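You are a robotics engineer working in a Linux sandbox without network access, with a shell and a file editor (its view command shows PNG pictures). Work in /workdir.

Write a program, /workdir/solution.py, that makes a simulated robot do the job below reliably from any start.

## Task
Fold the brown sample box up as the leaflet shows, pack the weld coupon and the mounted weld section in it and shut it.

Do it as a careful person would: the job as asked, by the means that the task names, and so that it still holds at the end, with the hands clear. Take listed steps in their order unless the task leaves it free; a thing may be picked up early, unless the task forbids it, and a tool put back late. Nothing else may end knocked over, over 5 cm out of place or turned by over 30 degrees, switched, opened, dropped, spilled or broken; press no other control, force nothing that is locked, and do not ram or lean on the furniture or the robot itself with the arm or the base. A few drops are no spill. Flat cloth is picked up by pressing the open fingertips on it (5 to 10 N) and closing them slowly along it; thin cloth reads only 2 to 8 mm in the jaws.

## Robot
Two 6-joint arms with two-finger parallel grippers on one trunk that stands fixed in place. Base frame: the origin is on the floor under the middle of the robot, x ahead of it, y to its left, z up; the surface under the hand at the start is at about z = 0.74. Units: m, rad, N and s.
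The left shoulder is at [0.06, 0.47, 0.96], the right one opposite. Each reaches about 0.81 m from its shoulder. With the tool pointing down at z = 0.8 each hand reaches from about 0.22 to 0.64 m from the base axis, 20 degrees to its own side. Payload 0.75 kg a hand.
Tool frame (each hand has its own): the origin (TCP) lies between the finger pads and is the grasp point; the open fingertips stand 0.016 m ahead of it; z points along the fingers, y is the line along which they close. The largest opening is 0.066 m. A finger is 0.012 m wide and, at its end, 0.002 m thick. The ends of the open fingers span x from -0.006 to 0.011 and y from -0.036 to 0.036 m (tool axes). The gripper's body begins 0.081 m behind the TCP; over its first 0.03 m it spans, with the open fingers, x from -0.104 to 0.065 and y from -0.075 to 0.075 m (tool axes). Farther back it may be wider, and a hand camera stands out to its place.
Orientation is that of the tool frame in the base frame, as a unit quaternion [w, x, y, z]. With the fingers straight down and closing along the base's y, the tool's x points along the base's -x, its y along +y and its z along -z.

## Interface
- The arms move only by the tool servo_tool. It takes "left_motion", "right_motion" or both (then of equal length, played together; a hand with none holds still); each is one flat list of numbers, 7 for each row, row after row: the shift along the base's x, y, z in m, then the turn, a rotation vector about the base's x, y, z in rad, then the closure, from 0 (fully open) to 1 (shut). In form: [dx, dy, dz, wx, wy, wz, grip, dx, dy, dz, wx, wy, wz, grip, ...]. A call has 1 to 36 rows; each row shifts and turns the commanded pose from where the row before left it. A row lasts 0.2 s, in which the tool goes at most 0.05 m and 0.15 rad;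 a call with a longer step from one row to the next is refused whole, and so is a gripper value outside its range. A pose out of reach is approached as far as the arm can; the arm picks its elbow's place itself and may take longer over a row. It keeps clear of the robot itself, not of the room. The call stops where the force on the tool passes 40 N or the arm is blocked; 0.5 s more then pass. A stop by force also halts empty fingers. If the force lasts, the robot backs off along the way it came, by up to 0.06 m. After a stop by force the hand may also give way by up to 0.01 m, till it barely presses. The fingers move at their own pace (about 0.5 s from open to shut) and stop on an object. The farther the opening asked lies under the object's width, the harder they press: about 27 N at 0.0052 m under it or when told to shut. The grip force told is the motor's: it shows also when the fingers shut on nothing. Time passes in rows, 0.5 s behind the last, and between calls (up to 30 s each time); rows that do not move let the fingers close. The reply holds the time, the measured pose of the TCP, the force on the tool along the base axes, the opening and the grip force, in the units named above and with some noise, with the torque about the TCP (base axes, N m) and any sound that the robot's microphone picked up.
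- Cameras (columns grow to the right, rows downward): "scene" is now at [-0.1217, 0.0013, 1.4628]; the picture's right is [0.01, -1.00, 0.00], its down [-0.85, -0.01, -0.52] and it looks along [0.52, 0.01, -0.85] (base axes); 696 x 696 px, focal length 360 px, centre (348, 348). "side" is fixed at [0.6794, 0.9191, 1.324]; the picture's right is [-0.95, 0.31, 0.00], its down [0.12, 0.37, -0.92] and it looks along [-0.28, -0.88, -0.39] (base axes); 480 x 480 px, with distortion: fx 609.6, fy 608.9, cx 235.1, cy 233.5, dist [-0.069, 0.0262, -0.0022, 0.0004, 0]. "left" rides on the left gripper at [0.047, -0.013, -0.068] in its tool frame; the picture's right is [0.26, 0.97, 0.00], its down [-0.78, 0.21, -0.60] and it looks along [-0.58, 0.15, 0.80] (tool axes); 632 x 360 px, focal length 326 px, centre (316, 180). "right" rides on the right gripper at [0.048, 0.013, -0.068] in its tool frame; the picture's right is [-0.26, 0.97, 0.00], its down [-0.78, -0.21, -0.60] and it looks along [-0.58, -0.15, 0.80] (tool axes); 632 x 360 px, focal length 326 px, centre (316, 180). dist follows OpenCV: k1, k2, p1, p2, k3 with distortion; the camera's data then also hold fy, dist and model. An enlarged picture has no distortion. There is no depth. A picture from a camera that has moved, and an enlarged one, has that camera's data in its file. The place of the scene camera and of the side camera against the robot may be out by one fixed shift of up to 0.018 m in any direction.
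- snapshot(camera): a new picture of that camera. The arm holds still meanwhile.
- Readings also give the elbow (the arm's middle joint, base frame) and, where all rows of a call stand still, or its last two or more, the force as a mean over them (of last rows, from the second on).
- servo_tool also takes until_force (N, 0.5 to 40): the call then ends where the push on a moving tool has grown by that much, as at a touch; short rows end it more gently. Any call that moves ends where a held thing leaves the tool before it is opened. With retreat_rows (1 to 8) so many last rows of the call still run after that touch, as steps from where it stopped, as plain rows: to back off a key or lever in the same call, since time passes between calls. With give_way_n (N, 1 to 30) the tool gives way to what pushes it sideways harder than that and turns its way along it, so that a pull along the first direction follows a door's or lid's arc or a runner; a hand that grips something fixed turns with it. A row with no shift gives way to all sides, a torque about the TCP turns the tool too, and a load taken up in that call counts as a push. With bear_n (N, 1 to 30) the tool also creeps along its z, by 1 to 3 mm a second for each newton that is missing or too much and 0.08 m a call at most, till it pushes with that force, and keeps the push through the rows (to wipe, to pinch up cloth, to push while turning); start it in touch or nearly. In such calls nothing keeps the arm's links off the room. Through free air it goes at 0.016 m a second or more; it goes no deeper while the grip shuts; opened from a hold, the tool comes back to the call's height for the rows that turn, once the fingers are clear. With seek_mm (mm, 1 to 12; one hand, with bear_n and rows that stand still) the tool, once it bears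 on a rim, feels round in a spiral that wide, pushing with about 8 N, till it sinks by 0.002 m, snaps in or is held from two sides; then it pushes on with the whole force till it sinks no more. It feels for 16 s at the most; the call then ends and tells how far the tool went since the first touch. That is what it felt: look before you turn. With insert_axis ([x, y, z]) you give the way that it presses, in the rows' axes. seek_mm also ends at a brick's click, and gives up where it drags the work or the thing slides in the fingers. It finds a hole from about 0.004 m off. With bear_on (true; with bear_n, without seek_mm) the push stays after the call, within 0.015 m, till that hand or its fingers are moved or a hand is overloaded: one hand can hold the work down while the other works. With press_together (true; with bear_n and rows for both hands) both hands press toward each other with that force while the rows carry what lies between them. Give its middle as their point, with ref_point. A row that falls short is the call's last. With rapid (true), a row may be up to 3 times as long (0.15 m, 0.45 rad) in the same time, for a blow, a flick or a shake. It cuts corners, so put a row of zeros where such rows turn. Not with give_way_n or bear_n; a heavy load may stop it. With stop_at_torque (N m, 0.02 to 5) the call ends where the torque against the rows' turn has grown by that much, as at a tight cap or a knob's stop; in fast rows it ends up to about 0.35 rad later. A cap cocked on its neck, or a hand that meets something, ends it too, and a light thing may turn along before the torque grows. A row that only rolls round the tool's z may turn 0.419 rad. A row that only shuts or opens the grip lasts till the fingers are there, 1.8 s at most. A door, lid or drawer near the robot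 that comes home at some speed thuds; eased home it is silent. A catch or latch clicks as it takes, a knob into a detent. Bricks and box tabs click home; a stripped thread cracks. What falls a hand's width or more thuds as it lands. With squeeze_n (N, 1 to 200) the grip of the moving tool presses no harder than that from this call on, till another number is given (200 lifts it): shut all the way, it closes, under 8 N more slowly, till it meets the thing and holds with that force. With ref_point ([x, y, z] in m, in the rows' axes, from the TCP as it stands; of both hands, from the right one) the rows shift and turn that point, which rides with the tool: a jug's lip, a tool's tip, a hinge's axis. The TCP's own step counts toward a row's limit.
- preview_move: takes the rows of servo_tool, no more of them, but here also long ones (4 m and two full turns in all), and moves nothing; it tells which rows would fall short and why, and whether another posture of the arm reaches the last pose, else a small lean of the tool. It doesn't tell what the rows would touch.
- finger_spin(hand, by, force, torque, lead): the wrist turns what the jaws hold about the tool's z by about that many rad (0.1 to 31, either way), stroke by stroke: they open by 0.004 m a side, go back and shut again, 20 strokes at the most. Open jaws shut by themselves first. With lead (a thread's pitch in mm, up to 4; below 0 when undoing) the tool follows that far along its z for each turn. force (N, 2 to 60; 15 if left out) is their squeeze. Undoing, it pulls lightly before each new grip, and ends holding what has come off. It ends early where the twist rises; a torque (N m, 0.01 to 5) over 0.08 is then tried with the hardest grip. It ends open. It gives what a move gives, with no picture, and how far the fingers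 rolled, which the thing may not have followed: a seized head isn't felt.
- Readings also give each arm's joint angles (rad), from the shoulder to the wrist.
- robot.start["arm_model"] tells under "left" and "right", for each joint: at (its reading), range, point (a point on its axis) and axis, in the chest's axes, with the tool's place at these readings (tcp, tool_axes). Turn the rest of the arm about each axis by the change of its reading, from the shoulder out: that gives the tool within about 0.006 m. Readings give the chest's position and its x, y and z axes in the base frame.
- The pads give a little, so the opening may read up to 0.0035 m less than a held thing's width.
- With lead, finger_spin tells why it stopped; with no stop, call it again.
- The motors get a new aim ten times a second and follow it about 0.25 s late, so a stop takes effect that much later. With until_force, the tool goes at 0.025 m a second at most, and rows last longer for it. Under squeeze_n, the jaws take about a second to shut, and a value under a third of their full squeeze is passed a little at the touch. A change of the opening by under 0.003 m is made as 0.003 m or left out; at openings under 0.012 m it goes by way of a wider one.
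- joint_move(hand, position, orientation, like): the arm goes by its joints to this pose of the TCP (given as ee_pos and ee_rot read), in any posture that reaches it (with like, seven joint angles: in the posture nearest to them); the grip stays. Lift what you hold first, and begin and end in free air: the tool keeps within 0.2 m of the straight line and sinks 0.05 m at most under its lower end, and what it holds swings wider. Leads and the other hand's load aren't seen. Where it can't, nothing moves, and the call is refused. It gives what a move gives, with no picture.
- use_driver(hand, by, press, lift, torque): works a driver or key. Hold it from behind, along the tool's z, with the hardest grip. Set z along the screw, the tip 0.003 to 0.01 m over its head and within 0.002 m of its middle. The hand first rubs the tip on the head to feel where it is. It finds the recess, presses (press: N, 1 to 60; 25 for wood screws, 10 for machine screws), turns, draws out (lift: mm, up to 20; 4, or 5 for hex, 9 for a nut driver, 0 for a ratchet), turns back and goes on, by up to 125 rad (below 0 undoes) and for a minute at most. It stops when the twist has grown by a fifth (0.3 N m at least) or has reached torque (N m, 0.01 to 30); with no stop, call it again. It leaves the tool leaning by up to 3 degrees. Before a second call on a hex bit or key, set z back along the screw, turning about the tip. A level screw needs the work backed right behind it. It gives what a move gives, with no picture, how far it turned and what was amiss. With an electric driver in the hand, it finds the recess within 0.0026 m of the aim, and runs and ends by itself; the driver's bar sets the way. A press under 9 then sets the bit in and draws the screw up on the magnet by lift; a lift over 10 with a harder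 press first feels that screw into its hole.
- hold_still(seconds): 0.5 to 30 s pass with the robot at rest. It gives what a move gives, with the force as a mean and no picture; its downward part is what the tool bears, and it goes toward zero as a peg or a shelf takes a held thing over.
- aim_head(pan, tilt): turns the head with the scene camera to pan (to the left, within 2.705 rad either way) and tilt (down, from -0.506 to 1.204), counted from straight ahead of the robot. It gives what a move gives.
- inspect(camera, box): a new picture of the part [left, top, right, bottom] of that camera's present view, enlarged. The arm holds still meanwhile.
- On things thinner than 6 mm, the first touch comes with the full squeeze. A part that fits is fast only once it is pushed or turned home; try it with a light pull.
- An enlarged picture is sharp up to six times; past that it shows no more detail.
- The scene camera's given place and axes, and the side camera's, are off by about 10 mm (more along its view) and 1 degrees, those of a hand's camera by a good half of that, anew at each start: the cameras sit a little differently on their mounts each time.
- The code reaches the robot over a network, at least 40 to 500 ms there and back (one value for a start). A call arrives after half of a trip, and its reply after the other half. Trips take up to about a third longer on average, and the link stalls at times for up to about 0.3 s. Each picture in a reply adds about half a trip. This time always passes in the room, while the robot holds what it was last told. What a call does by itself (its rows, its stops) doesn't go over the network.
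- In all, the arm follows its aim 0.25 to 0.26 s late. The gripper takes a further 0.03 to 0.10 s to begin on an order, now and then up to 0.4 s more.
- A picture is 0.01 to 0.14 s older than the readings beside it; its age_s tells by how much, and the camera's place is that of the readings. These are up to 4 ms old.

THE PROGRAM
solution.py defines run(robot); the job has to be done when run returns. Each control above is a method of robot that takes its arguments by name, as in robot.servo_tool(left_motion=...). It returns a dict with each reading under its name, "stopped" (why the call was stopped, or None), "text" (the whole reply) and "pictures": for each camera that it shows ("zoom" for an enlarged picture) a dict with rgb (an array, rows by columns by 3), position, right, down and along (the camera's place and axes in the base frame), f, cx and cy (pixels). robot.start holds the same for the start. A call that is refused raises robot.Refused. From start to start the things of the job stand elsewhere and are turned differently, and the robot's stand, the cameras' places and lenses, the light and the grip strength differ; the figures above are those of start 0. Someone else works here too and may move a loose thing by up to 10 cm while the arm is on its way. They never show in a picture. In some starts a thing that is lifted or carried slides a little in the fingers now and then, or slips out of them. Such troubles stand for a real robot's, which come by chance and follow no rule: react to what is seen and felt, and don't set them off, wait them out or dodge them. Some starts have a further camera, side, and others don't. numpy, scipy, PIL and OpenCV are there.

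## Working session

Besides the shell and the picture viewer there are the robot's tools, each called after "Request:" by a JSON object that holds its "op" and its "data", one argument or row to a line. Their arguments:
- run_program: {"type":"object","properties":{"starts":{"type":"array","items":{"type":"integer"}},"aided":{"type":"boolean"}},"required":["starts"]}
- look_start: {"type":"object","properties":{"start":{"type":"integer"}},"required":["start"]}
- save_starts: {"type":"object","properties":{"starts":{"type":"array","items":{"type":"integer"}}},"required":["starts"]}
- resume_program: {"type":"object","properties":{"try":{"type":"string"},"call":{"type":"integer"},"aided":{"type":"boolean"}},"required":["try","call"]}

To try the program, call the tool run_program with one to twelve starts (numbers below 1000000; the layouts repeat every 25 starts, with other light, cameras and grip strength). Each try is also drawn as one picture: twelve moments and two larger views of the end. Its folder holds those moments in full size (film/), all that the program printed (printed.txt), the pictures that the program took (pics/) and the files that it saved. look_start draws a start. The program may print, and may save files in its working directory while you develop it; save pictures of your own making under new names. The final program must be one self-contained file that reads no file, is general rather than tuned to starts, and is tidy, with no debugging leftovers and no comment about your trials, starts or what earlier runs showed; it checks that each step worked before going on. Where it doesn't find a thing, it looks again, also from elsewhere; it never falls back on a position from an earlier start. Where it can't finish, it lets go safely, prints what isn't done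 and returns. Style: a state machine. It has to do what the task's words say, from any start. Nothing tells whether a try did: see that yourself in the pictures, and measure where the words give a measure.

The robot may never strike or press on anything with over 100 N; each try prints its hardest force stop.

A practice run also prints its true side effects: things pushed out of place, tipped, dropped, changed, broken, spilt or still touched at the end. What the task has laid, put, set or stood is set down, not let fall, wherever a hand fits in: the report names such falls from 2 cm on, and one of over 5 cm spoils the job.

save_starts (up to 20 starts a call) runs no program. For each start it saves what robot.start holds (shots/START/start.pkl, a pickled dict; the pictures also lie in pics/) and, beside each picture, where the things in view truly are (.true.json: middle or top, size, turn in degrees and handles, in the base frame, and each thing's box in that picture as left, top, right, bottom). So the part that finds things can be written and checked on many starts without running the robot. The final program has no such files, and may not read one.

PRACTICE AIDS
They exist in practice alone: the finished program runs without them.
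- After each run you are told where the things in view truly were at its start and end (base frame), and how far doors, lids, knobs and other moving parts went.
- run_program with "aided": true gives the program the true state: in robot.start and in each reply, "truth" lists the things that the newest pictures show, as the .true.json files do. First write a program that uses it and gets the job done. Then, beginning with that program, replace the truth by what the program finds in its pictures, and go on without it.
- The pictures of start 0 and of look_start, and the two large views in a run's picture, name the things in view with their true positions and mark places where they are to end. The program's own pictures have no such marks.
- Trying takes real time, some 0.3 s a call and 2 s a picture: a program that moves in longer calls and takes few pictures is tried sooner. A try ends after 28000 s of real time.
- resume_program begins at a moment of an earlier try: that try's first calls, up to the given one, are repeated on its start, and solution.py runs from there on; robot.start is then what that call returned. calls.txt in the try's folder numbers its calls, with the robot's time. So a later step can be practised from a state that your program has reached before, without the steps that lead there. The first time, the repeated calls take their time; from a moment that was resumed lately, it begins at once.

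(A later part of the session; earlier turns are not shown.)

```bash
cd /workdir/dev; cat a_geo.py b_arm.py
```

```text
"""Folds the brown sample box as its leaflet shows, packs the weld coupon and the mounted weld section in it and shuts it.

The program is a state machine (`Packer`). It maps the table and calibrates the cameras and the arms on the flat blank. Then,
over and over, it fits a model of the box to a picture, takes the first step that is still open, slides the box to where both
hands can do that step, and does it. A step that has not worked shows in the next picture and is done again.
"""

import re
from collections import Counter
from contextlib import suppress
from copy import copy
from functools import cached_property
from itertools import product

import cv2
import numpy as np
from scipy.optimize import least_squares
from scipy.sparse import coo_matrix
from scipy.sparse.csgraph import dijkstra
from scipy.spatial import ConvexHull, QhullError
from scipy.spatial.distance import cdist
from scipy.spatial.transform import Rotation

MM = 1e-3
TABLE = 0.74
UP = np.array([0.0, 0.0, 1.0])
HANDS = ("left", "right")
rad, deg = np.radians, np.degrees


# ---------------------------------------------------------------- geometry

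def unit(v):
    v = np.asarray(v, float)
    return v / np.linalg.norm(v, axis=-1, keepdims=True)


def rot(v):
    return Rotation.from_rotvec(np.array(v, float)).as_matrix()


def rotvec(R):
    return Rotation.from_matrix(np.array(R)).as_rotvec()


def turn(axis, angle):
    """Rotation matrices about the x (0), y (1) or z (2) axis, for one angle or many."""
    c, s = np.cos(angle), np.sin(angle)
    i, j = (axis + 1) % 3, (axis + 2) % 3
    R = np.zeros(np.shape(angle) + (3, 3))
    R[..., axis, axis] = 1
    R[..., i, i], R[..., j, j], R[..., j, i], R[..., i, j] = c, c, s, -s
    return R


def frame(z, y):
    """Tool orientation with the fingers along z, closing as nearly as may be along y."""
    z = unit(z)
    y = unit(y - z * np.sum(y * z, -1, keepdims=True))
    return np.stack([np.cross(y, z), y, z], -1)


def wrap(angle):
    return (angle + np.pi) % (2 * np.pi) - np.pi


def other(hand):
    return HANDS[hand == "left"]


def outline_points(corners, step):
    corners = np.asarray(corners, float)
    return np.vstack([np.linspace(a, b, max(1, int(np.ceil(np.linalg.norm(b - a) / step))), endpoint=False)
                      for a, b in zip(corners, np.roll(corners, -1, 0))])


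def thinned(points, cell):
    return points[np.unique((points / cell).round(), axis=0, return_index=True)[1]]


class Solid:
    """A convex body: tells how far points lie outside it, and has points of its own."""

    def __init__(self, corners, step=0.015):
        corners = np.asarray(corners, float)
        hull = ConvexHull(corners)
        self.planes = np.unique(hull.equations.round(5), axis=0)
        edges = {tuple(sorted((t[i], t[i - 1]))) for t in hull.simplices for i in range(3)}
        self.points = np.unique(np.vstack([outline_points(corners[list(e)], step) for e in edges]).round(5), axis=0)
        self.corners = corners

    @classmethod
    def block(cls, xs, ys, zs, step=0.015):
        return cls([(x * MM, y * MM, z * MM) for x in xs for y in ys for z in zs], step)

    def distance(self, points):
        return (self.planes[:, :3] @ points.T + self.planes[:, 3:]).max(0)

    @cached_property
    def facing(self):
        """Directions in which a hand over the table may be parted from it, and how far it reaches in each."""
        normals = self.planes[self.planes @ [0.42, 0, TABLE + 0.1, 1] > -0.45, :3]
        normals = normals[normals[:, 2] > -0.5]
        between = [a * k + b * (1 - k) for i, a in enumerate(normals) for b in normals[:i] if abs(a @ b) < 0.6 for k in (0.3, 0.7)]
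        directions = unit([*normals, *between])
        return directions, (self.corners @ directions.T).max(0)


# ---------------------------------------------------------------- the arms' shape

SHOULDER = {"left": np.array([0.06, 0.47, 0.96]), "right": np.array([0.06, -0.47, 0.96])}
UPPER_ARM, FOREARM, HAND_LENGTH, ELBOW_SET = np.hypot(0.06, 0.3), 0.3, 0.1997, np.arctan2(0.06, 0.3)
OPENING, TIP = 0.066, np.array([0.0034, 0.0, 0.016])
PLATFORM = Solid.block((-200, 185), (-620, 620), (770, 835), 1)
PALM = [Solid.block((-37, 37), (-75, 75), (-108, -81)), Solid.block((-32, 32), (-28, 28), (-215, -108), 0.025),
        Solid.block((-104, -37), (-25, 25), (-155, -95), 0.025), Solid.block((37, 66), (-28, 28), (-100, -66), 0.025)]
PALM_POINTS = np.vstack([part.points for part in PALM])
PALM_CORNERS = np.vstack([part.corners for part in PALM])
FINGER = {side: Solid([((x + k * half) * MM, side * y * MM, z * MM) for k in (-1, 1)
                       for x, z, half, ys in ((3.4, 16, 5, (0, 2)), (1, -37, 21, (4, 24)), (0, -59, 29, (6, 26)), (0, -81, 29, (6, 26)))
                       for y in ys], 0.006) for side in (-1, 1)}


def fingertip(side, grip):
    """The inner edge of one fingertip (side -1 or 1), or the middle between both (0), in the tool's frame."""
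    return TIP + [0, side * OPENING / 2 * (1 - grip), 0]


def finger_points(side, grip):
    return FINGER[side].points + fingertip(side, grip) - TIP


def hand_points(grip):
    return np.vstack([PALM_POINTS, finger_points(-1, grip), finger_points(1, grip)])


def hand_corners(grip):
    return np.vstack([PALM_CORNERS, *(FINGER[side].corners + fingertip(side, grip) - TIP for side in (-1, 1))])


def finger_gap(side, grip, points):
    return FINGER[side].distance(points - fingertip(side, grip) + TIP).min(initial=1)


def palm_gap(points):
    return min(part.distance(points).min(initial=1) for part in PALM)


def hand_gap(grip, points):
    """How near these points, given in the tool's frame, come to the hand."""
    return min(palm_gap(points), finger_gap(-1, grip, points), finger_gap(1, grip, points))


def forward(hand, q):
    """TCP, orientation, and the six joints' axes and places."""
    waist = turn(2, q[0])
    elbow = SHOULDER[hand] + waist @ turn(1, q[1] + ELBOW_SET)[:, 2] * UPPER_ARM
    fore = waist @ turn(1, q[1] + q[2])
    wrist = elbow + fore[:, 2] * FOREARM
    rolled = fore @ turn(2, q[3])
    R = rolled @ turn(1, q[4]) @ turn(2, q[5])
    axes = np.array([UP, waist[:, 1], waist[:, 1], fore[:, 2], rolled[:, 1], R[:, 2]])
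    places = np.array([SHOULDER[hand], SHOULDER[hand], elbow, wrist, wrist, wrist])
    return wrist + R[:, 2] * HAND_LENGTH, R, axes, places


def inverse(hand, p, R):
    """Joint angles for one TCP pose or many; an arm that falls short comes out stretched."""
    w = p - R[..., 2] * HAND_LENGTH - SHOULDER[hand]
    c = np.clip((np.sum(w * w, -1) - UPPER_ARM ** 2 - FOREARM ** 2) / (2 * UPPER_ARM * FOREARM), -1, 1)
    bend = np.arccos(c)
    waist = np.arctan2(w[..., 1], w[..., 0])
    lean = (np.arctan2(np.hypot(w[..., 0], w[..., 1]), w[..., 2])
            - np.arctan2(FOREARM * np.sin(bend), UPPER_ARM + FOREARM * c))
    M = np.swapaxes(turn(2, waist) @ turn(1, lean + bend), -1, -2) @ R
    return np.stack([waist, lean - ELBOW_SET, bend + ELBOW_SET, np.arctan2(M[..., 1, 2], M[..., 0, 2]),
                     np.arccos(np.clip(M[..., 2, 2], -1, 1)), np.arctan2(M[..., 2, 1], -M[..., 2, 0])], -1)


def jacobian(hand, q, point):
    _, _, axes, places = forward(hand, q)
    return np.vstack([np.cross(axes, point - places).T, axes.T])


def strain(q):
    """Cost of a posture: grows toward a stretched elbow, a straight wrist and the joints' ends."""
    bend, roll, pitch, spin = deg(q[..., 2] - ELBOW_SET), abs(deg(q[..., 3])), deg(q[..., 4]), abs(deg(q[..., 5]))
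    cost = 0
    for value, easy, limit in ((deg(q[..., 1]), 58, 68), (bend, 40, 14), (pitch, 26, 8), (pitch, 105, 122),
                               (roll, 120, 166), (spin, 135, 168)):
        x = np.maximum(0, (value - easy) / (limit - easy))
        cost = cost + np.where(x > 1, np.inf, 2 * x ** 2)
    return cost


# ---------------------------------------------------------------- the box's shape

CARD, FLEX = 0.0028, 7.0


class Panel:
    """One panel of the flat blank, in mm about the floor's middle, with y toward the lid."""

    def __init__(self, parent, out, hinge, corners):
        self.parent, self.out = parent, np.array([*out, 0.0])
        self.axis = np.cross(self.out, UP)
        self.corners = np.array([(x, y, 0.0) for x, y in corners]) * MM
        self.hinge = self.out * hinge * MM
        self.hinge = self.hinge + self.axis * np.mean(self.corners @ self.axis)
        self.length = np.max((self.corners - self.hinge) @ self.out)
        self.width = np.ptp(self.corners @ self.axis)
        self.rim = np.mean((self.corners - self.hinge)[(self.corners - self.hinge) @ self.out > self.length - MM] @ self.axis)
        self.solid = Solid(np.vstack([self.corners + UP * CARD / 2, self.corners - UP * CARD / 2]), 1)
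        middle = self.corners.mean(0)
        self.points = np.vstack([outline_points(middle + (self.corners - middle) * k, step)
                                 for k, step in ((1, 0.007), (0.65, 0.014), (0.3, 0.014))])

    def at(self, out, along=0.0, up=0.0):
        return self.hinge + self.out * out + self.axis * along + UP * up


def make_panels():
    def mirrored(half):
        return half + [(-x, y) for x, y in reversed(half)]

    panels = {
        "floor": Panel(None, (0, 1), 0, mirrored([(91.5, -81.5), (91.5, 81.5)])),
        "front wall": Panel("floor", (0, -1), 81.5, mirrored([(93, -129.6), (93, -81.5)])),
        "wall top": Panel("front wall", (0, -1), 129.6, mirrored([(89, -136.3), (89, -129.6)])),
        "inner wall": Panel("wall top", (0, -1), 136.3, mirrored(
            [(33.5, -181.2), (33.5, -184.4), (69, -184.4), (69, -181.2), (86.4, -181.2), (89, -136.3)])),
        "back wall": Panel("floor", (0, 1), 81.5, mirrored([(91.5, 81.5), (91.5, 129.7)])),
        "lid": Panel("back wall", (0, 1), 129.7, mirrored([(87.5, 129.7), (87.5, 282.6)])),
        "flap": Panel("lid", (0, 1), 282.6, mirrored([(81.9, 282.6), (70.5, 322.5)]))}
    for name, s in (("right", 1), ("left", -1)):
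        def add(part, parent, out, hinge, corners):
            panels[f"{name} {part}"] = Panel(parent, out, hinge, [(s * x, y) for x, y in corners][::s])

        add("side", "floor", (s, 0), 91.5, [(91.5, -78.5), (139.8, -78.5), (139.8, 78.5), (91.5, 78.5)])
        add("front ear", f"{name} side", (0, -1), 78.3,
            [(95, -137.3), (128.2, -137.3), (137.8, -117.5), (137.8, -78.3), (95, -78.3)])
        add("back ear", f"{name} side", (0, 1), 78.3,
            [(95, 78.3), (137.8, 78.3), (137.8, 113.6), (127.7, 133.4), (95, 133.4)])
        add("wing", "lid", (s, 0), 87, [(87, 135.7), (94.7, 137.4), (103.5, 142.7), (111.2, 152.3), (118.8, 164.6),
                                        (126.9, 179.5), (126.9, 260.5), (87, 275.5)])
    return panels


PANELS = make_panels()


class Box:
    """The box's shape with each crease folded by so many degrees, in a frame that stands under the floor's middle."""

    def __init__(self, angles=None, load=(), R=np.eye(3), p=UP * (TABLE + CARD / 2)):
        self.angles = {**{name: 0.0 for name in PANELS if name != "floor"}, **(angles or {})}
        self.load, self.frames = load, {"floor": (R, p)}

    def folded(self, angles):
        return Box({**self.angles, **angles}, self.load, *self.frames["floor"])

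    def creased(self, name, top):
        """The box as it springs back after this crease has been folded so far."""
        splayed = {ear: -12 for ear, panel in PANELS.items() if panel.parent == name and "ear" in ear}
        return self.folded({name: 0.63 * (top - 14), **splayed})

    @property
    def rolled(self):
        return bool(self.angles["front wall"] > 80 and self.angles["wall top"] + self.angles["inner wall"] > 165)

    @property
    def shut(self):
        return bool(self.angles["back wall"] > 80 and self.angles["back wall"] + self.angles["lid"] > 175)

    def turned(self, name, angle):
        """The box with its front raised by this angle about one of the creases behind the floor."""
        back, pivot = turn(0, -rad(angle)), self.point(name, PANELS[name].hinge)
        R, p = self.frames["floor"]
        return Box(self.angles, self.load, back @ R, pivot + back @ (p - pivot))

    def rocked(self, angle):
        """The box as it is with the raised lid pressed down by this angle: the crease gives, then the tray rises."""
        give = min(angle, FLEX)
        first = np.clip(self.angles["back wall"], 0, angle - give)
        return self.folded({"lid": self.angles["lid"] - give}).turned("back wall", first).turned("lid", angle - give - first)

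    def tipped(self, angle):
        """The box as it is with the back wall flat on the table and the tray turned up by this angle."""
        return self.folded({"back wall": angle}).turned("back wall", angle)

    def at(self, place):
        """The box in the base's frame."""
        R, p = self.frames["floor"]
        return Box(self.angles, [place.world(points) for points in self.load], place.R @ R, place.world(p))

    def frame(self, name):
        if name not in self.frames:
            panel = PANELS[name]
            R, p = self.frame(panel.parent)
            fold = rot(panel.axis * rad(self.angles[name]))
            self.frames[name] = R @ fold, p + R @ (panel.hinge - fold @ panel.hinge)
        return self.frames[name]

    def point(self, name, flat_point):
        R, p = self.frame(name)
        return flat_point @ R.T + p

    def cloud(self, names=PANELS):
        return np.vstack([np.zeros((0, 3)), *(self.point(name, PANELS[name].points) for name in names), *self.load])


def spot(x, y, z=2.8):
    """A place in the box's frame, in mm and with z counted from the table."""
    return np.array([x, y, z]) * MM + UP * TABLE


def flat(x, y, z=1.4):
    """A place on the blank, in mm and with z counted from the middle of the card."""
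    return np.array([x, y, z]) * MM


class Place:
    """Where something stands on the table."""

    def __init__(self, x=0.0, y=0.0, yaw=0.0):
        self.p, self.yaw, self.R = np.array([x, y, 0.0]), yaw, turn(2, yaw)

    def world(self, points):
        return points @ self.R.T + self.p

    def local(self, points):
        return (points - self.p) @ self.R

    def of(self, place):
        """The other place as seen from this one."""
        return Place(*self.local(place.p)[:2], place.yaw - self.yaw)

    def then(self, place):
        """The place that is seen like this from this one."""
        return Place(*self.world(place.p)[:2], self.yaw + place.yaw)

    def apart(self, goal):
        return np.linalg.norm(goal.p - self.p) + 0.15 * abs(wrap(goal.yaw - self.yaw))


SECTION, COUPON = "mounted weld section", "weld coupon"
SIZES = {SECTION: np.array([0.04, 0.04, 0.019]), COUPON: np.array([0.08, 0.042, 0.019])}
STOWAGE_MIDDLE, STOWAGE = np.array([0, 0.007, TABLE]), np.array([0.083, 0.073, 0.05])


class Item:
    """A thing to pack, lying on the table or on the box's floor."""

    def __init__(self, name, place, base=TABLE, measured=False):
        self.name, self.place, self.base, self.round, self.measured = name, place, base, name == SECTION, measured
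        angles = rad(np.arange(0, 360, 45))
        rim = np.c_[np.cos(angles), np.sin(angles)] if self.round else np.array([(1, 1), (1, -1), (-1, -1), (-1, 1)])
        self.corners = place.world(np.array([(*(xy * SIZES[name][:2] / 2), base + z) for xy in rim for z in (0, SIZES[name][2])]))

    @cached_property
    def solid(self):
        return Solid(self.corners, 0.008)

    def stowed(self, place):
        """Whether it lies in the box that stands here, clear of where the flap and the wings come down."""
        return self.base > TABLE and (abs(place.local(self.corners) - STOWAGE_MIDDLE) < STOWAGE).all()


# ---------------------------------------------------------------- driving the soft arms

STIFFNESS = np.array([65.0, 250.0, 200.0, 60.0, 100.0, 8.0])
SAG = np.array([0.0, 2.07, 1.8, 10.5, 3.5, 0.0]) * 1e-3
STICTION = np.array([1.5, 4.7, 6.3, 2.5, 2.4, 1.9]) * 1e-3
LOAD_STICTION = np.array([0.0, 0.96, 0.0, 0.0, 0.0, 0.0]) * 1e-3


def weight_torque(hand, q):
    _, R, axes, places = forward(hand, q)
    elbow, wrist = places[2], places[3]
    links = ((0.3 * SHOULDER[hand] + 0.7 * elbow, 0.9, 2), ((elbow + wrist) / 2, 1.2, 3), (wrist + R[:, 2] * 0.09, 0.9, 6))
    return sum(np.sum(axes * np.cross(centre - places, -UP * 9.81 * mass), 1) * (np.arange(6) < joints)
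               for centre, mass, joints in links)


def joint_steps(corners):
    return np.vstack([np.linspace(a, b, int(np.abs((b - a) / [0.06, 0.07, 0.1, 0.13, 0.13, 0.13]).max()) + 2)[1:]
                      for a, b in zip(corners, corners[1:])])


def truly(hand, faults, p, R):
    """Where the tool is when it reads this pose. The faults are those of the joints, the shoulder's place and lean, and the tool's."""
    q = inverse(hand, p, R)
    (p0, R0), (p1, R1) = forward(hand, q)[:2], forward(hand, q + faults[:6])[:2]
    lean, R = rot([*faults[9:11], 0]), R1 @ R0.T @ R
    return SHOULDER[hand] + faults[6:9] + lean @ (p + p1 - p0 + R @ faults[11:14] - SHOULDER[hand]), lean @ R @ rot(faults[14:])


def as_read(hand, faults, p, R):
    read = p, R
    for _ in range(3):
        there, turned = truly(hand, faults, *read)
        read = read[0] + p - there, R @ turned.T @ read[1]
    return read


class Trouble(Exception):
    """A move that cannot be made, or did not go as it should."""


class Arm:
    """One arm. Goals are for a point on the tool, in the work's frame; the command leads them by what friction and load take."""

    def __init__(self, hand, reply):
        self.hand, self.point, self.work, self.faults = hand, TIP, Place(), np.zeros(17)
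        self.read(reply)
        self.grip = float(np.clip(1 - self.width / OPENING, 0, 1))
        self.restart()

    def read(self, reply):
        w, x, y, z = reply[self.hand + "_ee_rot"]
        self.reading = np.array(reply[self.hand + "_ee_pos"]), Rotation.from_quat([x, y, z, w]).as_matrix()
        self.p, self.R = truly(self.hand, self.faults, *self.reading)
        self.q = inverse(self.hand, *self.reading)
        self.force, self.width = np.array(reply[self.hand + "_force"]), reply[self.hand + "_gripper_width"]

    def calibrate(self, faults):
        self.goal = truly(self.hand, faults, *as_read(self.hand, self.faults, *self.goal))
        self.faults = faults
        self.p, self.R = truly(self.hand, faults, *self.reading)

    def restart(self):
        """Reckons anew what the arm is commanded to, from where it rests and what it bears."""
        self.goal, self.push, self.lag, self.bias = (self.p, self.R), np.zeros(3), np.zeros(6), np.zeros(6)
        self.command = self.command_for(self.q, -UP * max(0, self.force[2] - 3))

    def command_for(self, q, push):
        p, R = as_read(self.hand, self.faults, *self.goal)
        weight = weight_torque(self.hand, q)
        lead = ((STICTION + LOAD_STICTION * abs(weight)) * self.lag - SAG * weight
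                + jacobian(self.hand, q, p + R @ self.point)[:3].T @ push / STIFFNESS)
        lead = self.bias + jacobian(self.hand, q, p) @ lead
        return p + lead[:3], rot(lead[3:]) @ R

    @property
    def tip(self):
        return self.work.local(self.p + self.R @ self.point)

    @property
    def aim(self):
        return self.work.local(self.goal[0] + self.goal[1] @ self.point)

    @property
    def error(self):
        return self.tip - self.aim

    @property
    def holds_item(self):
        return self.grip > 0.9 and self.width > 0.015

    def register(self):
        """In free air, takes what is left of the error as a mistake about the pose that the robot was commanded to."""
        self.command = (self.command[0] + self.p - self.goal[0], self.command[1] @ self.goal[1].T @ self.R)
        self.goal = (self.p, self.R)

    def anchor(self, mask=np.eye(3)):
        """Takes the place where the tool has been stopped as its goal."""
        self.goal = (self.goal[0] + self.work.R @ mask @ self.error, self.goal[1])

    def correct(self, gain=0.9, mask=np.eye(3)):
        twist = rotvec(self.goal[1] @ self.R.T) * gain
        self.bias = self.bias + np.r_[-gain * self.work.R @ mask @ self.error - np.cross(twist, self.R @ self.point), twist]

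    def joint_way(self, goals, grip):
        """Waypoints that carry the arm through these joint angles, along straight lines in joint space."""
        poses = [forward(self.hand, q)[:2] for q in joint_steps([inverse(self.hand, *self.goal), *goals])]
        return [dict(to=self.work.local(p + R @ self.point), R=self.work.R.T @ R, grip=grip, step=0.05)
                for p, R in poses]

    def rows(self, way):
        """Rows for a list of waypoints, each with its waypoint's number and the state after it.

        A waypoint may give to, R, grip and push, and step or rows to pace it.
        """
        rows = []
        q = inverse(self.hand, *self.goal)
        for number, w in enumerate(way):
            R, push, grip = self.goal[1], self.push, self.grip
            start = self.goal[0] + R @ self.point
            shift = self.work.R @ (w["to"] - self.aim) if "to" in w else np.zeros(3)
            swing = rotvec(self.work.R @ w["R"] @ R.T) if "R" in w else np.zeros(3)
            n = int(max(w.get("rows", 1), np.ceil(np.linalg.norm(shift) / w.get("step", 0.04) - 1e-6),
                        np.ceil(np.linalg.norm(swing) / 0.13 - 1e-6)))
            for k in np.arange(1, n + 1) / n:
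                tip, Rk = start + shift * k, rot(swing * k) @ R
                self.goal = (tip - Rk @ self.point, Rk)
                self.push = push + (w.get("push", push) - push) * k
                self.grip = grip + (w.get("grip", grip) - grip) * k
                before, q = q, inverse(self.hand, *self.goal)
                self.lag = np.clip(self.lag + (q - before) / 0.003, -1, 1)
                if "heading" in w:
                    motion = np.linalg.pinv(jacobian(self.hand, q, tip), 0.01) @ np.r_[self.work.R @ w["heading"], 0, 0, 0]
                    self.lag = np.clip(motion * 2, -1, 1)
                command = self.command_for(q, self.work.R @ self.push)
                d, r = command[0] - self.command[0], rotvec(command[1] @ self.command[1].T)
                parts = int(max(1, np.ceil(np.linalg.norm(d) / 0.0495), np.ceil(np.linalg.norm(r) / 0.149)))
                self.command = command
                rows += [([*d / parts, *r / parts, np.clip(self.grip, 0, 1)], number, (self.goal, self.push, self.grip))] * parts
        return rows


class Body:
    """Both arms, and the calls that move them."""

    def __init__(self, robot):
        self.robot = robot
        self.arms = {hand: Arm(hand, robot.start) for hand in HANDS}
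        self.sounds = ""

    def move(self, ways, holding=False, retries=4, **options):
        """Plays the hands' waypoints together. Card that merely brushes both fingers and then leaves them does not end the move."""
        rows = {hand: self.arms[hand].rows(way) for hand, way in ways.items()}
        count = max(map(len, rows.values())) + 1
        for r in rows.values():
            r += [([0.0] * 6 + r[-1][0][6:], *r[-1][1:])] * (count - len(r))
        for first in range(0, count, 36):
            reply = self.robot.servo_tool(**{hand + "_motion": [float(x) for row in r[first:first + 36] for x in row[0]]
                                             for hand, r in rows.items()}, **options)
            self.update(reply)
            if not reply["stopped"]:
                continue
            row, rest = re.search(r"row (\d+).*the held thing left", reply["stopped"]), {}
            for hand, arm in self.arms.items():
                last, bias = dict(to=arm.aim, R=arm.work.R.T @ arm.goal[1], grip=arm.grip, push=arm.push), arm.bias
                arm.restart()
                if row and retries and not holding:
                    arm.bias, rest[hand] = bias, [last]
                    if hand in ways:
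                        _, number, (arm.goal, arm.push, arm.grip) = rows[hand][min(first + int(row[1]), count) - 1]
                        rest[hand] = ways[hand][number:] + [last]
            if not rest:
                raise Trouble(reply["stopped"])
            return self.move(rest, holding, retries - 1, **options)

    def update(self, reply):
        for arm in self.arms.values():
            arm.read(reply)
        self.sounds += reply["text"]

    def settle(self, *hands, within=0.001, tries=3):
        for _ in range(tries):
            astray = [hand for hand in hands if np.linalg.norm(self.arms[hand].error) > within]
            if not astray:
                return
            for hand in astray:
                self.arms[hand].correct()
            self.move({hand: [{}] for hand in astray})

    def wait(self, seconds):
        self.update(self.robot.hold_still(seconds=seconds))
```

```bash
cd /workdir/dev; cat c_plan.py j_main.py
```

```text
# ---------------------------------------------------------------- choosing how to hold the hands

HOVER, WORST = 0.10, 8.0
HOME = {hand: inverse(hand, np.array([0.27, s * 0.42, 1.03]), frame(-UP, np.array([s * 0.2, 1.0, 0.0])))
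        for hand, s in (("left", 1), ("right", -1))}


def tool_directions(tilts, step=15):
    return np.array([[np.sin(t) * np.cos(a), np.sin(t) * np.sin(a), -np.cos(t)]
                     for t in rad(tilts) for a in rad(np.arange(0, 360 if t else 1, step))])


AROUND = np.array([[np.cos(e) * np.cos(a), np.cos(e) * np.sin(a), np.sin(e)]
                   for e in rad(np.arange(-48, 49, 12)) for a in rad(np.arange(0, 360, 12))])


def any_roll(directions, step=30):
    return np.array([frame(z, np.array([0.0, 1.0, 0.0])) @ turn(2, a)
                     for z in directions for a in rad(np.arange(0, 360, step))])


def overhang(R, side):
    """How far the lowest corner of a fingertip lies under its inner edge."""
    corners = np.vstack([FINGER[s].corners - TIP for s in ((side,) if side else (-1, 1))])
    return -(corners @ R[2]).min()


def crowding(gap, wanted):
    return np.where(gap < 0, np.inf, 4 * np.maximum(0, 1 - gap / wanted) ** 2)


def forearm(hand, q):
    return np.linspace(*forward(hand, q)[3][2:4], 6)


class Room:
    """The table's edges, each an outward normal and an offset, and the things that stand around."""

    def __init__(self, edges=((0, 0, -1),), things=()):
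        self.edges, self.things = np.array(edges, float), [PLATFORM, *things]

    def inside(self, points):
        """How far these points lie within the table's edges."""
        return -(points[..., :2] @ self.edges[:, :2].T + self.edges[:, 2]).max(-1)

    def without(self, *things):
        return Room(self.edges, [thing for thing in self.things[1:] if thing not in things])

    def gap(self, points):
        return min(thing.distance(points).min() for thing in self.things)


class Stroke:
    """One way for a hand to do a piece of work: a path for one fingertip or for the middle between both (side 0).

    The orientation and the grip are given once, or for each step of the path.
    """

    def __init__(self, R, side, grip, path, cost=0.0, **details):
        self.turns, self.grips = np.reshape(R, (-1, 3, 3)), np.atleast_1d(grip)
        self.R, self.side, self.grip, self.path, self.cost = self.turns[0], side, self.grips[0], np.array(path), cost
        self.point = fingertip(side, self.grip)
        self.tcps = self.path - (self.turns @ np.array([fingertip(side, g) for g in self.grips])[..., None])[..., 0]
        self.__dict__.update(details)


class Choices:
    """The strokes that one hand may choose from. For each step of their paths, `boxes` has the box as it will then be."""

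    def __init__(self, strokes, boxes, touched, brushing=False):
        self.strokes = list(strokes)
        self.paths = np.array([k.path for k in self.strokes])
        steps = np.r_[np.arange(len(boxes)), 0, -1]
        self.tcps = np.array([k.tcps[steps] for k in self.strokes])
        self.tcps[:, -2:] += UP * HOVER
        self.R, self.grips = np.array([k.turns for k in self.strokes]), self.strokes[0].grips
        if self.R.shape[1] > 1 or len(self.grips) > 1:
            self.R, self.grips = self.R[:, steps % self.R.shape[1]], self.grips[steps % len(self.grips)]
        self.wrists = self.tcps - self.R[..., 2] * HAND_LENGTH
        self.wrist_terms = np.ascontiguousarray(np.dstack([self.wrists, np.sum(self.wrists ** 2, -1)]).swapaxes(0, 1))
        self.corners = (np.array([hand_corners(g) for g in self.grips]) @ np.swapaxes(self.R, -1, -2)).astype(np.float32)
        low = (self.corners[:, :, :len(PALM_CORNERS), 2].min(2) + self.tcps[..., 2]).min(1) - TABLE
        self.cost = np.array([k.cost for k in self.strokes]) + crowding(low - 0.004, 0.02)
        self.clouds = [(box.cloud(), box.cloud([n for n in PANELS if n not in touched])) for box in boxes]
        if brushing:
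            self.clouds[1:] = [(rest, rest) for _, rest in self.clouds[1:]]
        self.checked = np.zeros(len(self.strokes), bool)

    def extent(self, directions, steps, which=slice(None)):
        """How far the hand reaches in each direction during these steps."""
        directions = directions.T.astype(np.float32)
        corners = np.ascontiguousarray(np.moveaxis(self.corners[which], 2, 0))
        reach = (corners.reshape(-1, 3) @ directions).reshape(*corners.shape[:3], directions.shape[1]).max(0)
        return (reach + self.tcps[which].astype(np.float32) @ directions)[:, steps].max(1)

    def check_box(self, i):
        """Adds the cost of coming near the box, on the way down, at work and on the way up, and returns it."""
        k, palm, finger = self.strokes[i], np.inf, np.inf
        for j, up in [(j, 0) for j in range(len(k.path))] + [(j, up) for j in (0, -1) for up in (0.3, 0.7)]:
            R, grip = k.turns[j % len(k.turns)], k.grips[j % len(k.grips)]
            whole, rest = ((cloud - k.tcps[j] - UP * HOVER * up) @ R for cloud in self.clouds[j])
            whole, rest = (cloud[(abs(cloud - [-0.02, 0, -0.07]) < [0.11, 0.1, 0.1]).all(1)] for cloud in (whole, rest))
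            palm = min(palm, palm_gap(whole))
            finger = min(finger, *(finger_gap(side, grip, rest if k.side in (0, side) else whole) for side in (-1, 1)))
        extra = crowding(palm - 0.003, 0.02) + crowding(finger - 0.002, 0.008)
        self.cost[i] += extra
        self.checked[i] = True
        return extra

    def costs(self, hand, places, room, limit=WORST):
        """The cost of each stroke with the box at each of these places in turn, and the joint angles along those under the limit."""
        near = np.flatnonzero(self.cost < limit)
        for place in places:
            shoulder = place.local(SHOULDER[hand])
            stretch = (self.wrist_terms @ np.r_[-2 * shoulder, 1]).max(0) + shoulder @ shoulder
            near = near[stretch[near] < (UPPER_ARM + FOREARM) ** 2]
        cost = np.full(len(self.cost), np.inf)
        if not len(near):
            return cost, {}
        q = inverse(hand, np.stack([place.world(self.tcps[near]) for place in places], 1),
                    np.array([place.R for place in places])[:, None] @ self.R[near, None])
        strains = strain(q).max(1)
        cost[near] = self.cost[near] + np.maximum(strains[:, :-2].max(1), 0.3 * strains[:, -2:].max(1))
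        q, near = q[cost[near] < limit], near[cost[near] < limit]
        chain = q[:, :, np.r_[-2, np.arange(q.shape[2] - 2), -1]]
        jump = np.maximum(*(abs(np.diff(chain, axis=axis)).max((1, 2, 3), initial=0) for axis in (1, 2)))
        gap, paths = np.where(jump > 1.3, -1.0, 1.0), self.paths[near]
        for place in places if len(near) else ():
            gap = np.minimum(gap, np.where(paths[..., 2] < TABLE + 0.012, room.inside(place.world(paths)) - 0.01, 1).min(1))
            for thing in room.things:
                directions, extent = thing.facing
                offset, directions = place.p @ directions.T - extent, directions @ place.R
                rough = np.minimum((self.tcps[near] @ directions.T).min(1) - 0.1, (self.wrists[near] @ directions.T).min(1) - 0.11)
                close = np.flatnonzero(((rough + offset).max(1) < 0.031) & (gap > 0))
                gap[close] = np.minimum(gap[close], (offset - self.extent(-directions, slice(None), near[close])).max(1))
        cost[near] += crowding(gap - 0.006, 0.025)
        return cost, dict(zip(near, q))


class Plan:
    def __init__(self, cost=np.inf, hand=None, worker=None, holder=None):
        self.cost, self.hand, self.worker, self.holder = cost, hand, worker, holder
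        self.strokes = {hand: worker, other(hand): holder} if holder else {hand: worker}


class Job:
    """A piece of work for a working hand and a holding hand, planned in the box's frame.

    The outcome is the box as it should be afterwards.
    Each of the phases names the steps of the worker's and of the holder's path that take place at the same time.
    An optional job may be left undone, since shutting the lid often does it too.
    """

    optional = False

    def __init__(self, outcome, workers, holders=None, phases=((slice(None), slice(None)),)):
        self.outcome, self.workers, self.holders, self.way = outcome, workers, holders, []
        gaps = np.full((len(workers.strokes), 1), np.inf)
        for steps, held in phases if holders else ():
            reach = holders.extent(-AROUND, held)
            gaps = np.minimum(gaps, [-(reach + row).min(1) for row in workers.extent(AROUND, steps)])
        self.together = crowding(gaps - 0.008, 0.025).astype(np.float32)
        self.sweep = thinned(np.vstack([whole for choices in (workers, holders) if choices for whole, _ in choices.clouds]), 0.012)

    def room(self, room):
        """The room, with only those things in it that the hands have to keep off."""
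        return room

    def standing(self, room, place):
        """The cost of the box itself standing here."""
        return crowding(room.gap(place.world(self.sweep)) - 0.002, 0.012) + crowding(room.inside(place.p) - 0.03, 0.05)

    def plan(self, room, *places, limit=WORST):
        """The best pair of strokes; the cost is infinite where there is none under the limit."""
        best, standing = Plan(), max(self.standing(room, place) for place in places)
        for hand in HANDS if standing < limit else ():
            work, joints = self.workers.costs(hand, places, room, limit - standing)
            work += standing
            if work.min() >= limit:
                continue
            hold, held = np.zeros(1), np.broadcast_to(HOME[other(hand)], (1, 1, 3, 6))
            if self.holders:
                hold, held = self.holders.costs(other(hand), places, room, limit - work.min())
            rows, columns = np.flatnonzero(work < limit - hold.min()), np.flatnonzero(hold < limit - work.min())
            total = self.together[np.ix_(rows, columns)] + work[rows, None] + hold[columns]
            for end in (0, -1) if self.holders else ():
                a, b = (places[end].world(paths[:, end])[:, 1] for paths in (self.workers.paths[rows], self.holders.paths[columns]))
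                uncrossed = (a[:, None] - b) * np.sign(SHOULDER[hand][1])
                total += crowding(uncrossed + 0.11, 0.06)
            while total.size and total.min() < limit:
                row, column = np.unravel_index(total.argmin(), total.shape)
                i, j = rows[row], columns[column]
                if not self.workers.checked[i]:
                    total[row] += self.workers.check_box(i)
                elif self.holders and not self.holders.checked[j]:
                    total[:, column] += self.holders.check_box(j)
                elif arms_clear({hand: joints[i], other(hand): held[j]}, room):
                    limit = total[row, column]
                    best = Plan(limit, hand, self.workers.strokes[i], self.holders and self.holders.strokes[j])
                else:
                    total[row, column] = np.inf
        return best

    def lines_up(self, eyes, plan):
        """Whether a last look from close by finds the work where it should be."""
        return True

    def moved(self, place, plan):
        """The items that the job moves, as they should lie afterwards."""
        return []

    def give_up(self, hands, plan):
        """Lets go of the box in the middle of the work."""
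        hands.move({hand: [dict(grip=stroke.grip, rows=3)] for hand, stroke in plan.strokes.items()})
        hands.let_go(*plan.strokes)

    def best_place(self, room, choices, limit=WORST):
        """Of these places, in the order of their own costs, the one where the job goes best even if the box ends up a little off."""
        best = (limit, None)
        for place, extra in choices:
            if extra >= best[0]:
                break
            cost = self.plan(room, place, limit=best[0] - extra).cost
            for shift in ((0.01, 0, 0.04), (-0.01, 0, -0.04), (0, 0.012, -0.04), (0, -0.012, 0.04)):
                if cost + extra < best[0]:
                    off = Place(*(np.r_[place.p[:2], place.yaw] + shift))
                    cost = max(cost, self.plan(room, off, limit=best[0] - extra).cost)
            if cost + extra < best[0]:
                best = (cost + extra, place)
        return best


def arms_clear(joints, room):
    """Whether the forearms keep off each other and off the things around."""
    left, right = (np.vstack([forearm(hand, q) for q in joints[hand][[0, -1], [0, -3]]]) for hand in HANDS)
    return np.linalg.norm(left[:, None] - right, axis=-1).min() > 0.11 and room.gap(np.vstack([left, right])) > 0.05


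class Routes:
    """The places to which the box can be slid from where it stands, and the shortest way to each that is clear and not barred."""

    STEP, BOUNDS = np.array([0.02, 0.03]), np.array([(0.27, -0.36), (0.62, 0.28)])

    def __init__(self, room, box, place, barred):
        first, last = np.sort(np.vstack([(self.BOUNDS - place.p[:2]) / self.STEP, [0, 0]]).astype(int), axis=0)[[0, -1]]
        cells = np.stack(np.meshgrid(*map(np.arange, first, last + 1), indexing="ij"), -1)
        xy, yaws, cloud = place.p[:2] + cells * self.STEP, place.yaw + rad(np.arange(0, 360, 10)), thinned(box.cloud(), 0.018)
        gaps = np.stack([self.gap(room, cloud, xy, yaw) for yaw in yaws], -1)
        nodes = np.arange(gaps.size).reshape(gaps.shape)
        self.poses = np.c_[np.repeat(xy.reshape(-1, 2), len(yaws), 0), np.tile(yaws, gaps.size // len(yaws))]
        self.start, self.chequered = nodes[(*-first, 0)], np.indices(gaps.shape).sum(0).ravel() % 2 == 0
        toll = np.where(gaps > min(0.003, gaps.flat[self.start] - 0.002), 1 + 3 * np.maximum(0, 1 - gaps / 0.025) ** 2, np.inf).ravel()
        for place in barred:
            toll[self.apart(place) < 0.028] = np.inf
        links = []
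        for move in filter(any, product((-1, 0, 1), repeat=3)):
            within = ((cells + move[:2] >= first) & (cells + move[:2] <= last)).all(-1)
            a, b = nodes[within].ravel(), np.roll(nodes, np.negative(move), (0, 1, 2))[within].ravel()
            links.append(np.c_[a, b, toll[b] * np.linalg.norm(np.r_[self.STEP, 0.026] * move)])
        a, b, length = np.vstack([link[np.isfinite(link[:, 2])] for link in links]).T
        graph = coo_matrix((length, (a.astype(int), b.astype(int))), (gaps.size,) * 2)
        self.lengths, self.before = dijkstra(graph, indices=self.start, return_predecessors=True)

    @staticmethod
    def gap(room, cloud, xy, yaw):
        """How far the box keeps from things, and its weight from the table's edges, at each of these places."""
        R = turn(2, yaw)
        gap = np.minimum(*(room.inside(xy + R[:2, 1] * y) for y in (0, 0.09))) - 0.03
        for thing in room.things:
            apart = np.float32(xy @ thing.planes[:, :2].T)[..., None] + np.float32(thing.planes @ np.c_[cloud @ R.T, np.ones(len(cloud))].T)
            gap = np.minimum(gap, apart.max(-2).min(-1))
        return gap

    def places(self):
        """The places that can be reached, the nearest first, each with the cost of getting there."""
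        order = np.argsort(self.lengths)[1:np.isfinite(self.lengths).sum()]
        order = order[self.chequered[order]]
        return ((Place(*self.poses[node]), 0.6 + 3 * self.lengths[node]) for node in order)

    def apart(self, place):
        return np.linalg.norm(self.poses[:, :2] - place.p[:2], axis=1) + 0.15 * abs(wrap(self.poses[:, 2] - place.yaw))

    def way_to(self, goal):
        apart = self.apart(goal)
        nodes = [np.where(np.isfinite(self.lengths), apart, np.inf).argmin()]
        while nodes[-1] != self.start:
            nodes.append(self.before[nodes[-1]])
        way = [Place(*self.poses[node]) for node in nodes[::-1]]
        return way[:max(1, len(way) - 1)] + [goal] if apart[nodes[0]] < 0.035 else way


# ---------------------------------------------------------------- the state machine

def folding(box, name, top, hold=8):
    if box.angles[name] >= 50:
        return Crimp(box, name, top + 3, hold)
    return FoldOver(box, name, top, hold) if box.angles["lid"] >= 16 or PANELS[name].parent == "lid" else RaiseLid(box)


def both(part, least, job, *arguments):
    return [(f"{side} {part}", least, job, (f"{side} {part}", *arguments)) for side in ("right", "left")]


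# The leaflet's folds. Those of a stage may come in any order: the crease, the least angle that will do, the job and its arguments.
STAGES = (both("side", 81, folding, 152),
          both("front ear", 72, FoldEar, 160),
          [("front wall", 28, folding, ("front wall", 88, 3))],
          [("inner wall", 76, RollFront, ())],
          both("back ear", 72, FoldEar, 160),
          [("back wall", 13, CreaseBack, ())],
          [*both("wing", 87, folding, 157), ("flap", 48, folding, ("flap", 120, 4))])
HEAD_AIMS = ((0.0, 0.95), (-0.25, 0.85), (0.25, 1.05))
EASY, HARD, TRIES, OPTIONAL_TRIES, DOUBT = 2.0, 3.0, 8, 3, 15


class Stuck(Exception):
    """The job cannot be finished."""


class Packer:
    """Each state is a method that returns the next one."""

    def __init__(self, robot):
        self.hands = Hands(robot)
        self.eyes, self.tries = Eyes(self.hands), Counter()
        self.fixtures, self.box, self.place, self.items, self.folded = Room(), Box(), None, {}, set()
        self.job, self.plan, self.goal, self.barred, self.calibrated = None, None, None, [], False

    def run(self):
        state = self.survey
        while state:
            try:
                state = state()
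            except (Trouble, self.hands.robot.Refused, ValueError, QhullError, cv2.error) as trouble:
                print(f"{state.__name__}: {trouble}")
                state = self.recover
            except Stuck as reason:
                print(f"cannot go on: {reason}")
                state = self.give_up

    def count(self, what, most=TRIES):
        self.tries[what] += 1
        if self.tries[what] > most:
            raise Stuck(f"'{what}' has been tried {most} times")

    @property
    def loose(self):
        return [item for item in self.items.values() if item.base == TABLE]

    @property
    def room(self):
        return Room(self.fixtures.edges, self.fixtures.things[1:] + [item.solid for item in self.loose])

    @property
    def missing(self):
        return [name for name in SIZES if name not in self.items]

    @property
    def unpacked(self):
        return [name for name in SIZES if name in self.missing or not self.items[name].stowed(self.place)]

    def open_stages(self):
        """The folds that are still to be made. One that was good before has to have opened beyond doubt."""
        stages = [[(name, job, arguments) for name, least, job, arguments in stage
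                   if self.box.angles[name] < least - DOUBT * (name in self.folded) or name == "inner wall"]
                  for stage in STAGES[4 * self.box.rolled:]]
        self.folded = set(CREASES) - {name for stage in stages for name, *_ in stage}
        return [] if self.box.shut else [stage for stage in stages if stage]

    def open_jobs(self):
        """The jobs that may come next."""
        if self.box.rolled and "click" not in self.hands.sounds and self.tries[SeatTabs.name] < OPTIONAL_TRIES:
            return [SeatTabs(self.box)]
        for stage in self.open_stages():
            return [job(self.box, *arguments) for _, job, arguments in stage]
        astray = [self.items[name] for name in self.unpacked if name in self.items]
        nudges = [Nudge(self.loaded(set(SIZES) - {item.name}), item.name, self.place.of(item.place))
                  for item in astray if item.base > TABLE]
        return ([job for job in nudges if self.tries[job.name] < OPTIONAL_TRIES]
                or [packing(self.box, item, self.loose) for item in self.loose] or [Shut(self.box) for _ in range(not self.missing)])

    def loaded(self, names):
        inside = [item for name, item in self.items.items() if name in names and item.base > TABLE]
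        return Box(self.box.angles, [self.place.local(item.solid.points) for item in inside])

    def search(self, jobs, room, limit):
        """The best place to which the box can be slid for one of these jobs: its cost, the way there and the job."""
        routes, best = Routes(room, self.box, self.place, self.barred), (np.inf, None, None)
        for bound in np.unique(np.minimum(limit, (2.4, 3.4, 5, WORST))):
            for job in jobs:
                cost, goal = job.best_place(room, routes.places(), min(bound, best[0]))
                if goal:
                    best = (cost, routes.way_to(goal), job)
            if best[1]:
                break
        return best

    def survey(self):
        self.count("find the blank")
        self.hands.home()
        self.eyes.aim(*HEAD_AIMS[(self.tries["find the blank"] - 1) % len(HEAD_AIMS)])
        self.place, self.fixtures = self.eyes.survey()
        return self.calibrate

    def calibrate(self):
        self.place = self.eyes.calibrate(self.fixtures)
        self.fixtures, self.calibrated = self.eyes.map_room(self.place), True
        return self.look

    def look(self):
        job, old = self.job, self.place
        self.box, self.place = self.eyes.find_box(self.box, job.outcome if job else self.box, job.way if job else [old], self.fixtures)
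        carried = {name: Item(name, self.place.then(old.of(item.place)), item.base)
                   for name, item in self.items.items() if item.base > TABLE}
        self.job, self.items = None, self.eyes.find_items(self.box, self.place, self.fixtures, {**self.items, **carried})
        self.box = self.loaded(SIZES)
        if self.missing and self.tries["find the items"] < 2:
            return self.seek
        return self.move if self.goal and self.place.apart(self.goal) > 0.03 else self.choose

    def seek(self):
        self.count("find the items")
        self.hands.work_at(self.place, self.box, self.room)
        self.items.update(self.eyes.seek_items(self.missing, self.place, self.fixtures))
        return self.look

    def choose(self):
        if self.box.shut:
            return self.finish
        jobs, room, self.goal = self.open_jobs(), self.room, None
        if not jobs:
            return self.seek
        self.job, self.plan = min(((job, job.plan(room, self.place)) for job in jobs), key=lambda pair: pair[1].cost)
        here = self.plan.cost - 0.5 * self.tries["new place"]
        if here > EASY and self.tries["new place"] < 8:
            cost, way, _ = self.search(jobs, room, min(here, WORST))
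            cost = np.inf if self.barred else min(cost, here)
            if cost > HARD and self.loose:
                _, freed, job = self.search(jobs, self.fixtures, min(cost - 1, WORST))
                if freed and (self.plan_parking(freed, job) or self.plan_parking(freed[:len(freed) // 2 + 1], job)):
                    return self.work
            if way:
                self.tries["new place"] += 1
                self.job, self.goal, self.tries["slide"] = None, way[-1], 0
                return self.move
        if not self.plan.hand and self.job.optional:
            self.tries[self.job.name] = OPTIONAL_TRIES
            return self.choose
        if not self.plan.hand:
            raise Stuck(f"the hands cannot reach the box for '{self.job.name}'")
        self.count(self.job.name)
        self.tries["new place"], self.barred = 0, []
        return self.work

    def plan_parking(self, way, job):
        """Plans to set aside the item that is most in the way of this move and this job."""
        swept = thinned(np.vstack([way[-1].world(job.sweep), *(place.world(self.box.cloud()) for place in way)]) * [1, 1, 0], 0.02)

        def distance(point):
            return np.linalg.norm(swept[:, :2] - point[:2], axis=1).min()

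        bare = self.eyes.bare_table(np.array(list(product(np.arange(0.3, 0.7, 0.03), np.arange(-0.48, 0.5, 0.03)))))
        for item in sorted(self.loose, key=lambda item: distance(item.place.p)):
            room, spots = self.room.without(item.solid), []
            for x, y in bare:
                at = np.array([[x, y, TABLE + 0.01]])
                if room.inside(at) > 0.055 and room.gap(at) > 0.075 and distance(at[0]) > max(0.05, distance(item.place.p) + 0.03):
                    reach = min(np.linalg.norm(shoulder[:2] - (x, y)) for shoulder in SHOULDER.values())
                    cramped, far = max(0, 0.22 - distance(at[0])), max(0, reach - 0.63)
                    spots.append((np.linalg.norm(item.place.p[:2] - (x, y)) + 8 * (cramped + far), x, y))
            targets = [(self.place.of(Place(x, y, item.place.yaw + rad(swing))), cost + abs(swing) / 200)
                       for cost, x, y in sorted(spots)[:40] for swing in (0, 45, -45)]
            if targets and self.tries["park " + item.name] < 4:
                parking = Transfer(self.box, item, self.loose, targets, TABLE)
                plan = parking.plan(self.room, self.place)
                if plan.hand:
                    self.tries["park " + item.name] += 1
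                    self.job, self.plan = parking, plan
                    return True
        return False

    def move(self):
        self.tries["slide"] += 1
        way = Routes(self.room, self.box, self.place, self.barred).way_to(self.goal)
        job, self.plan = sliding(self.box, self.room, way)
        if not self.plan.hand:
            self.barred += way[1:2]
        if not self.plan.hand or self.tries["slide"] > TRIES:
            return self.choose
        self.job = job
        return self.work

    def work(self):
        hands, job, plan = self.hands, self.job, self.plan
        job.way = job.way or [self.place]
        hands.work_at(self.place, self.box, job.room(self.room))
        hands.hover(plan.strokes)
        if self.tries["things moved"] < 3 and (self.eyes.sees_change(self.box, self.place, self.loose, self.fixtures)
                                               or not job.lines_up(self.eyes, plan)):
            self.tries.update({"things moved": 1, job.name: -1})
            self.items.pop(job.name, None)
            self.job = None
        else:
            self.tries["things moved"] = 0
            try:
                job.perform(hands, plan.hand, plan.worker, plan.holder)
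                self.items.update({item.name: item for item in job.moved(self.place, plan)})
            except Trouble as trouble:
                print(f"{job.name}: {trouble}")
                job.give_up(hands, plan)
            hands.work_at(job.way[-1], job.outcome, job.room(self.room))
        hands.leave(*plan.strokes)
        return self.look

    def recover(self):
        self.count("recover", 12)
        self.hands.free()
        return self.look if self.calibrated else self.survey

    def finish(self):
        self.hands.wait(10)
        self.box, self.place = self.eyes.find_box(self.box, self.box, [self.place], self.fixtures)
        if not self.box.shut:
            return self.look
        if self.loose or self.missing:
            raise Stuck("an item lies outside the shut box")
        print("done: the box is folded, packed and shut")

    def give_up(self):
        with suppress(Trouble, self.hands.robot.Refused):
            self.hands.free()
        undone = [f"fold the {name}" for stage in self.open_stages() for name, *_ in stage] + [f"pack the {name}" for name in self.unpacked]
        print("not done:", ", ".join(undone + ["shut the box"] * (not self.box.shut)))


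def run(robot):
    Packer(robot).run()
```

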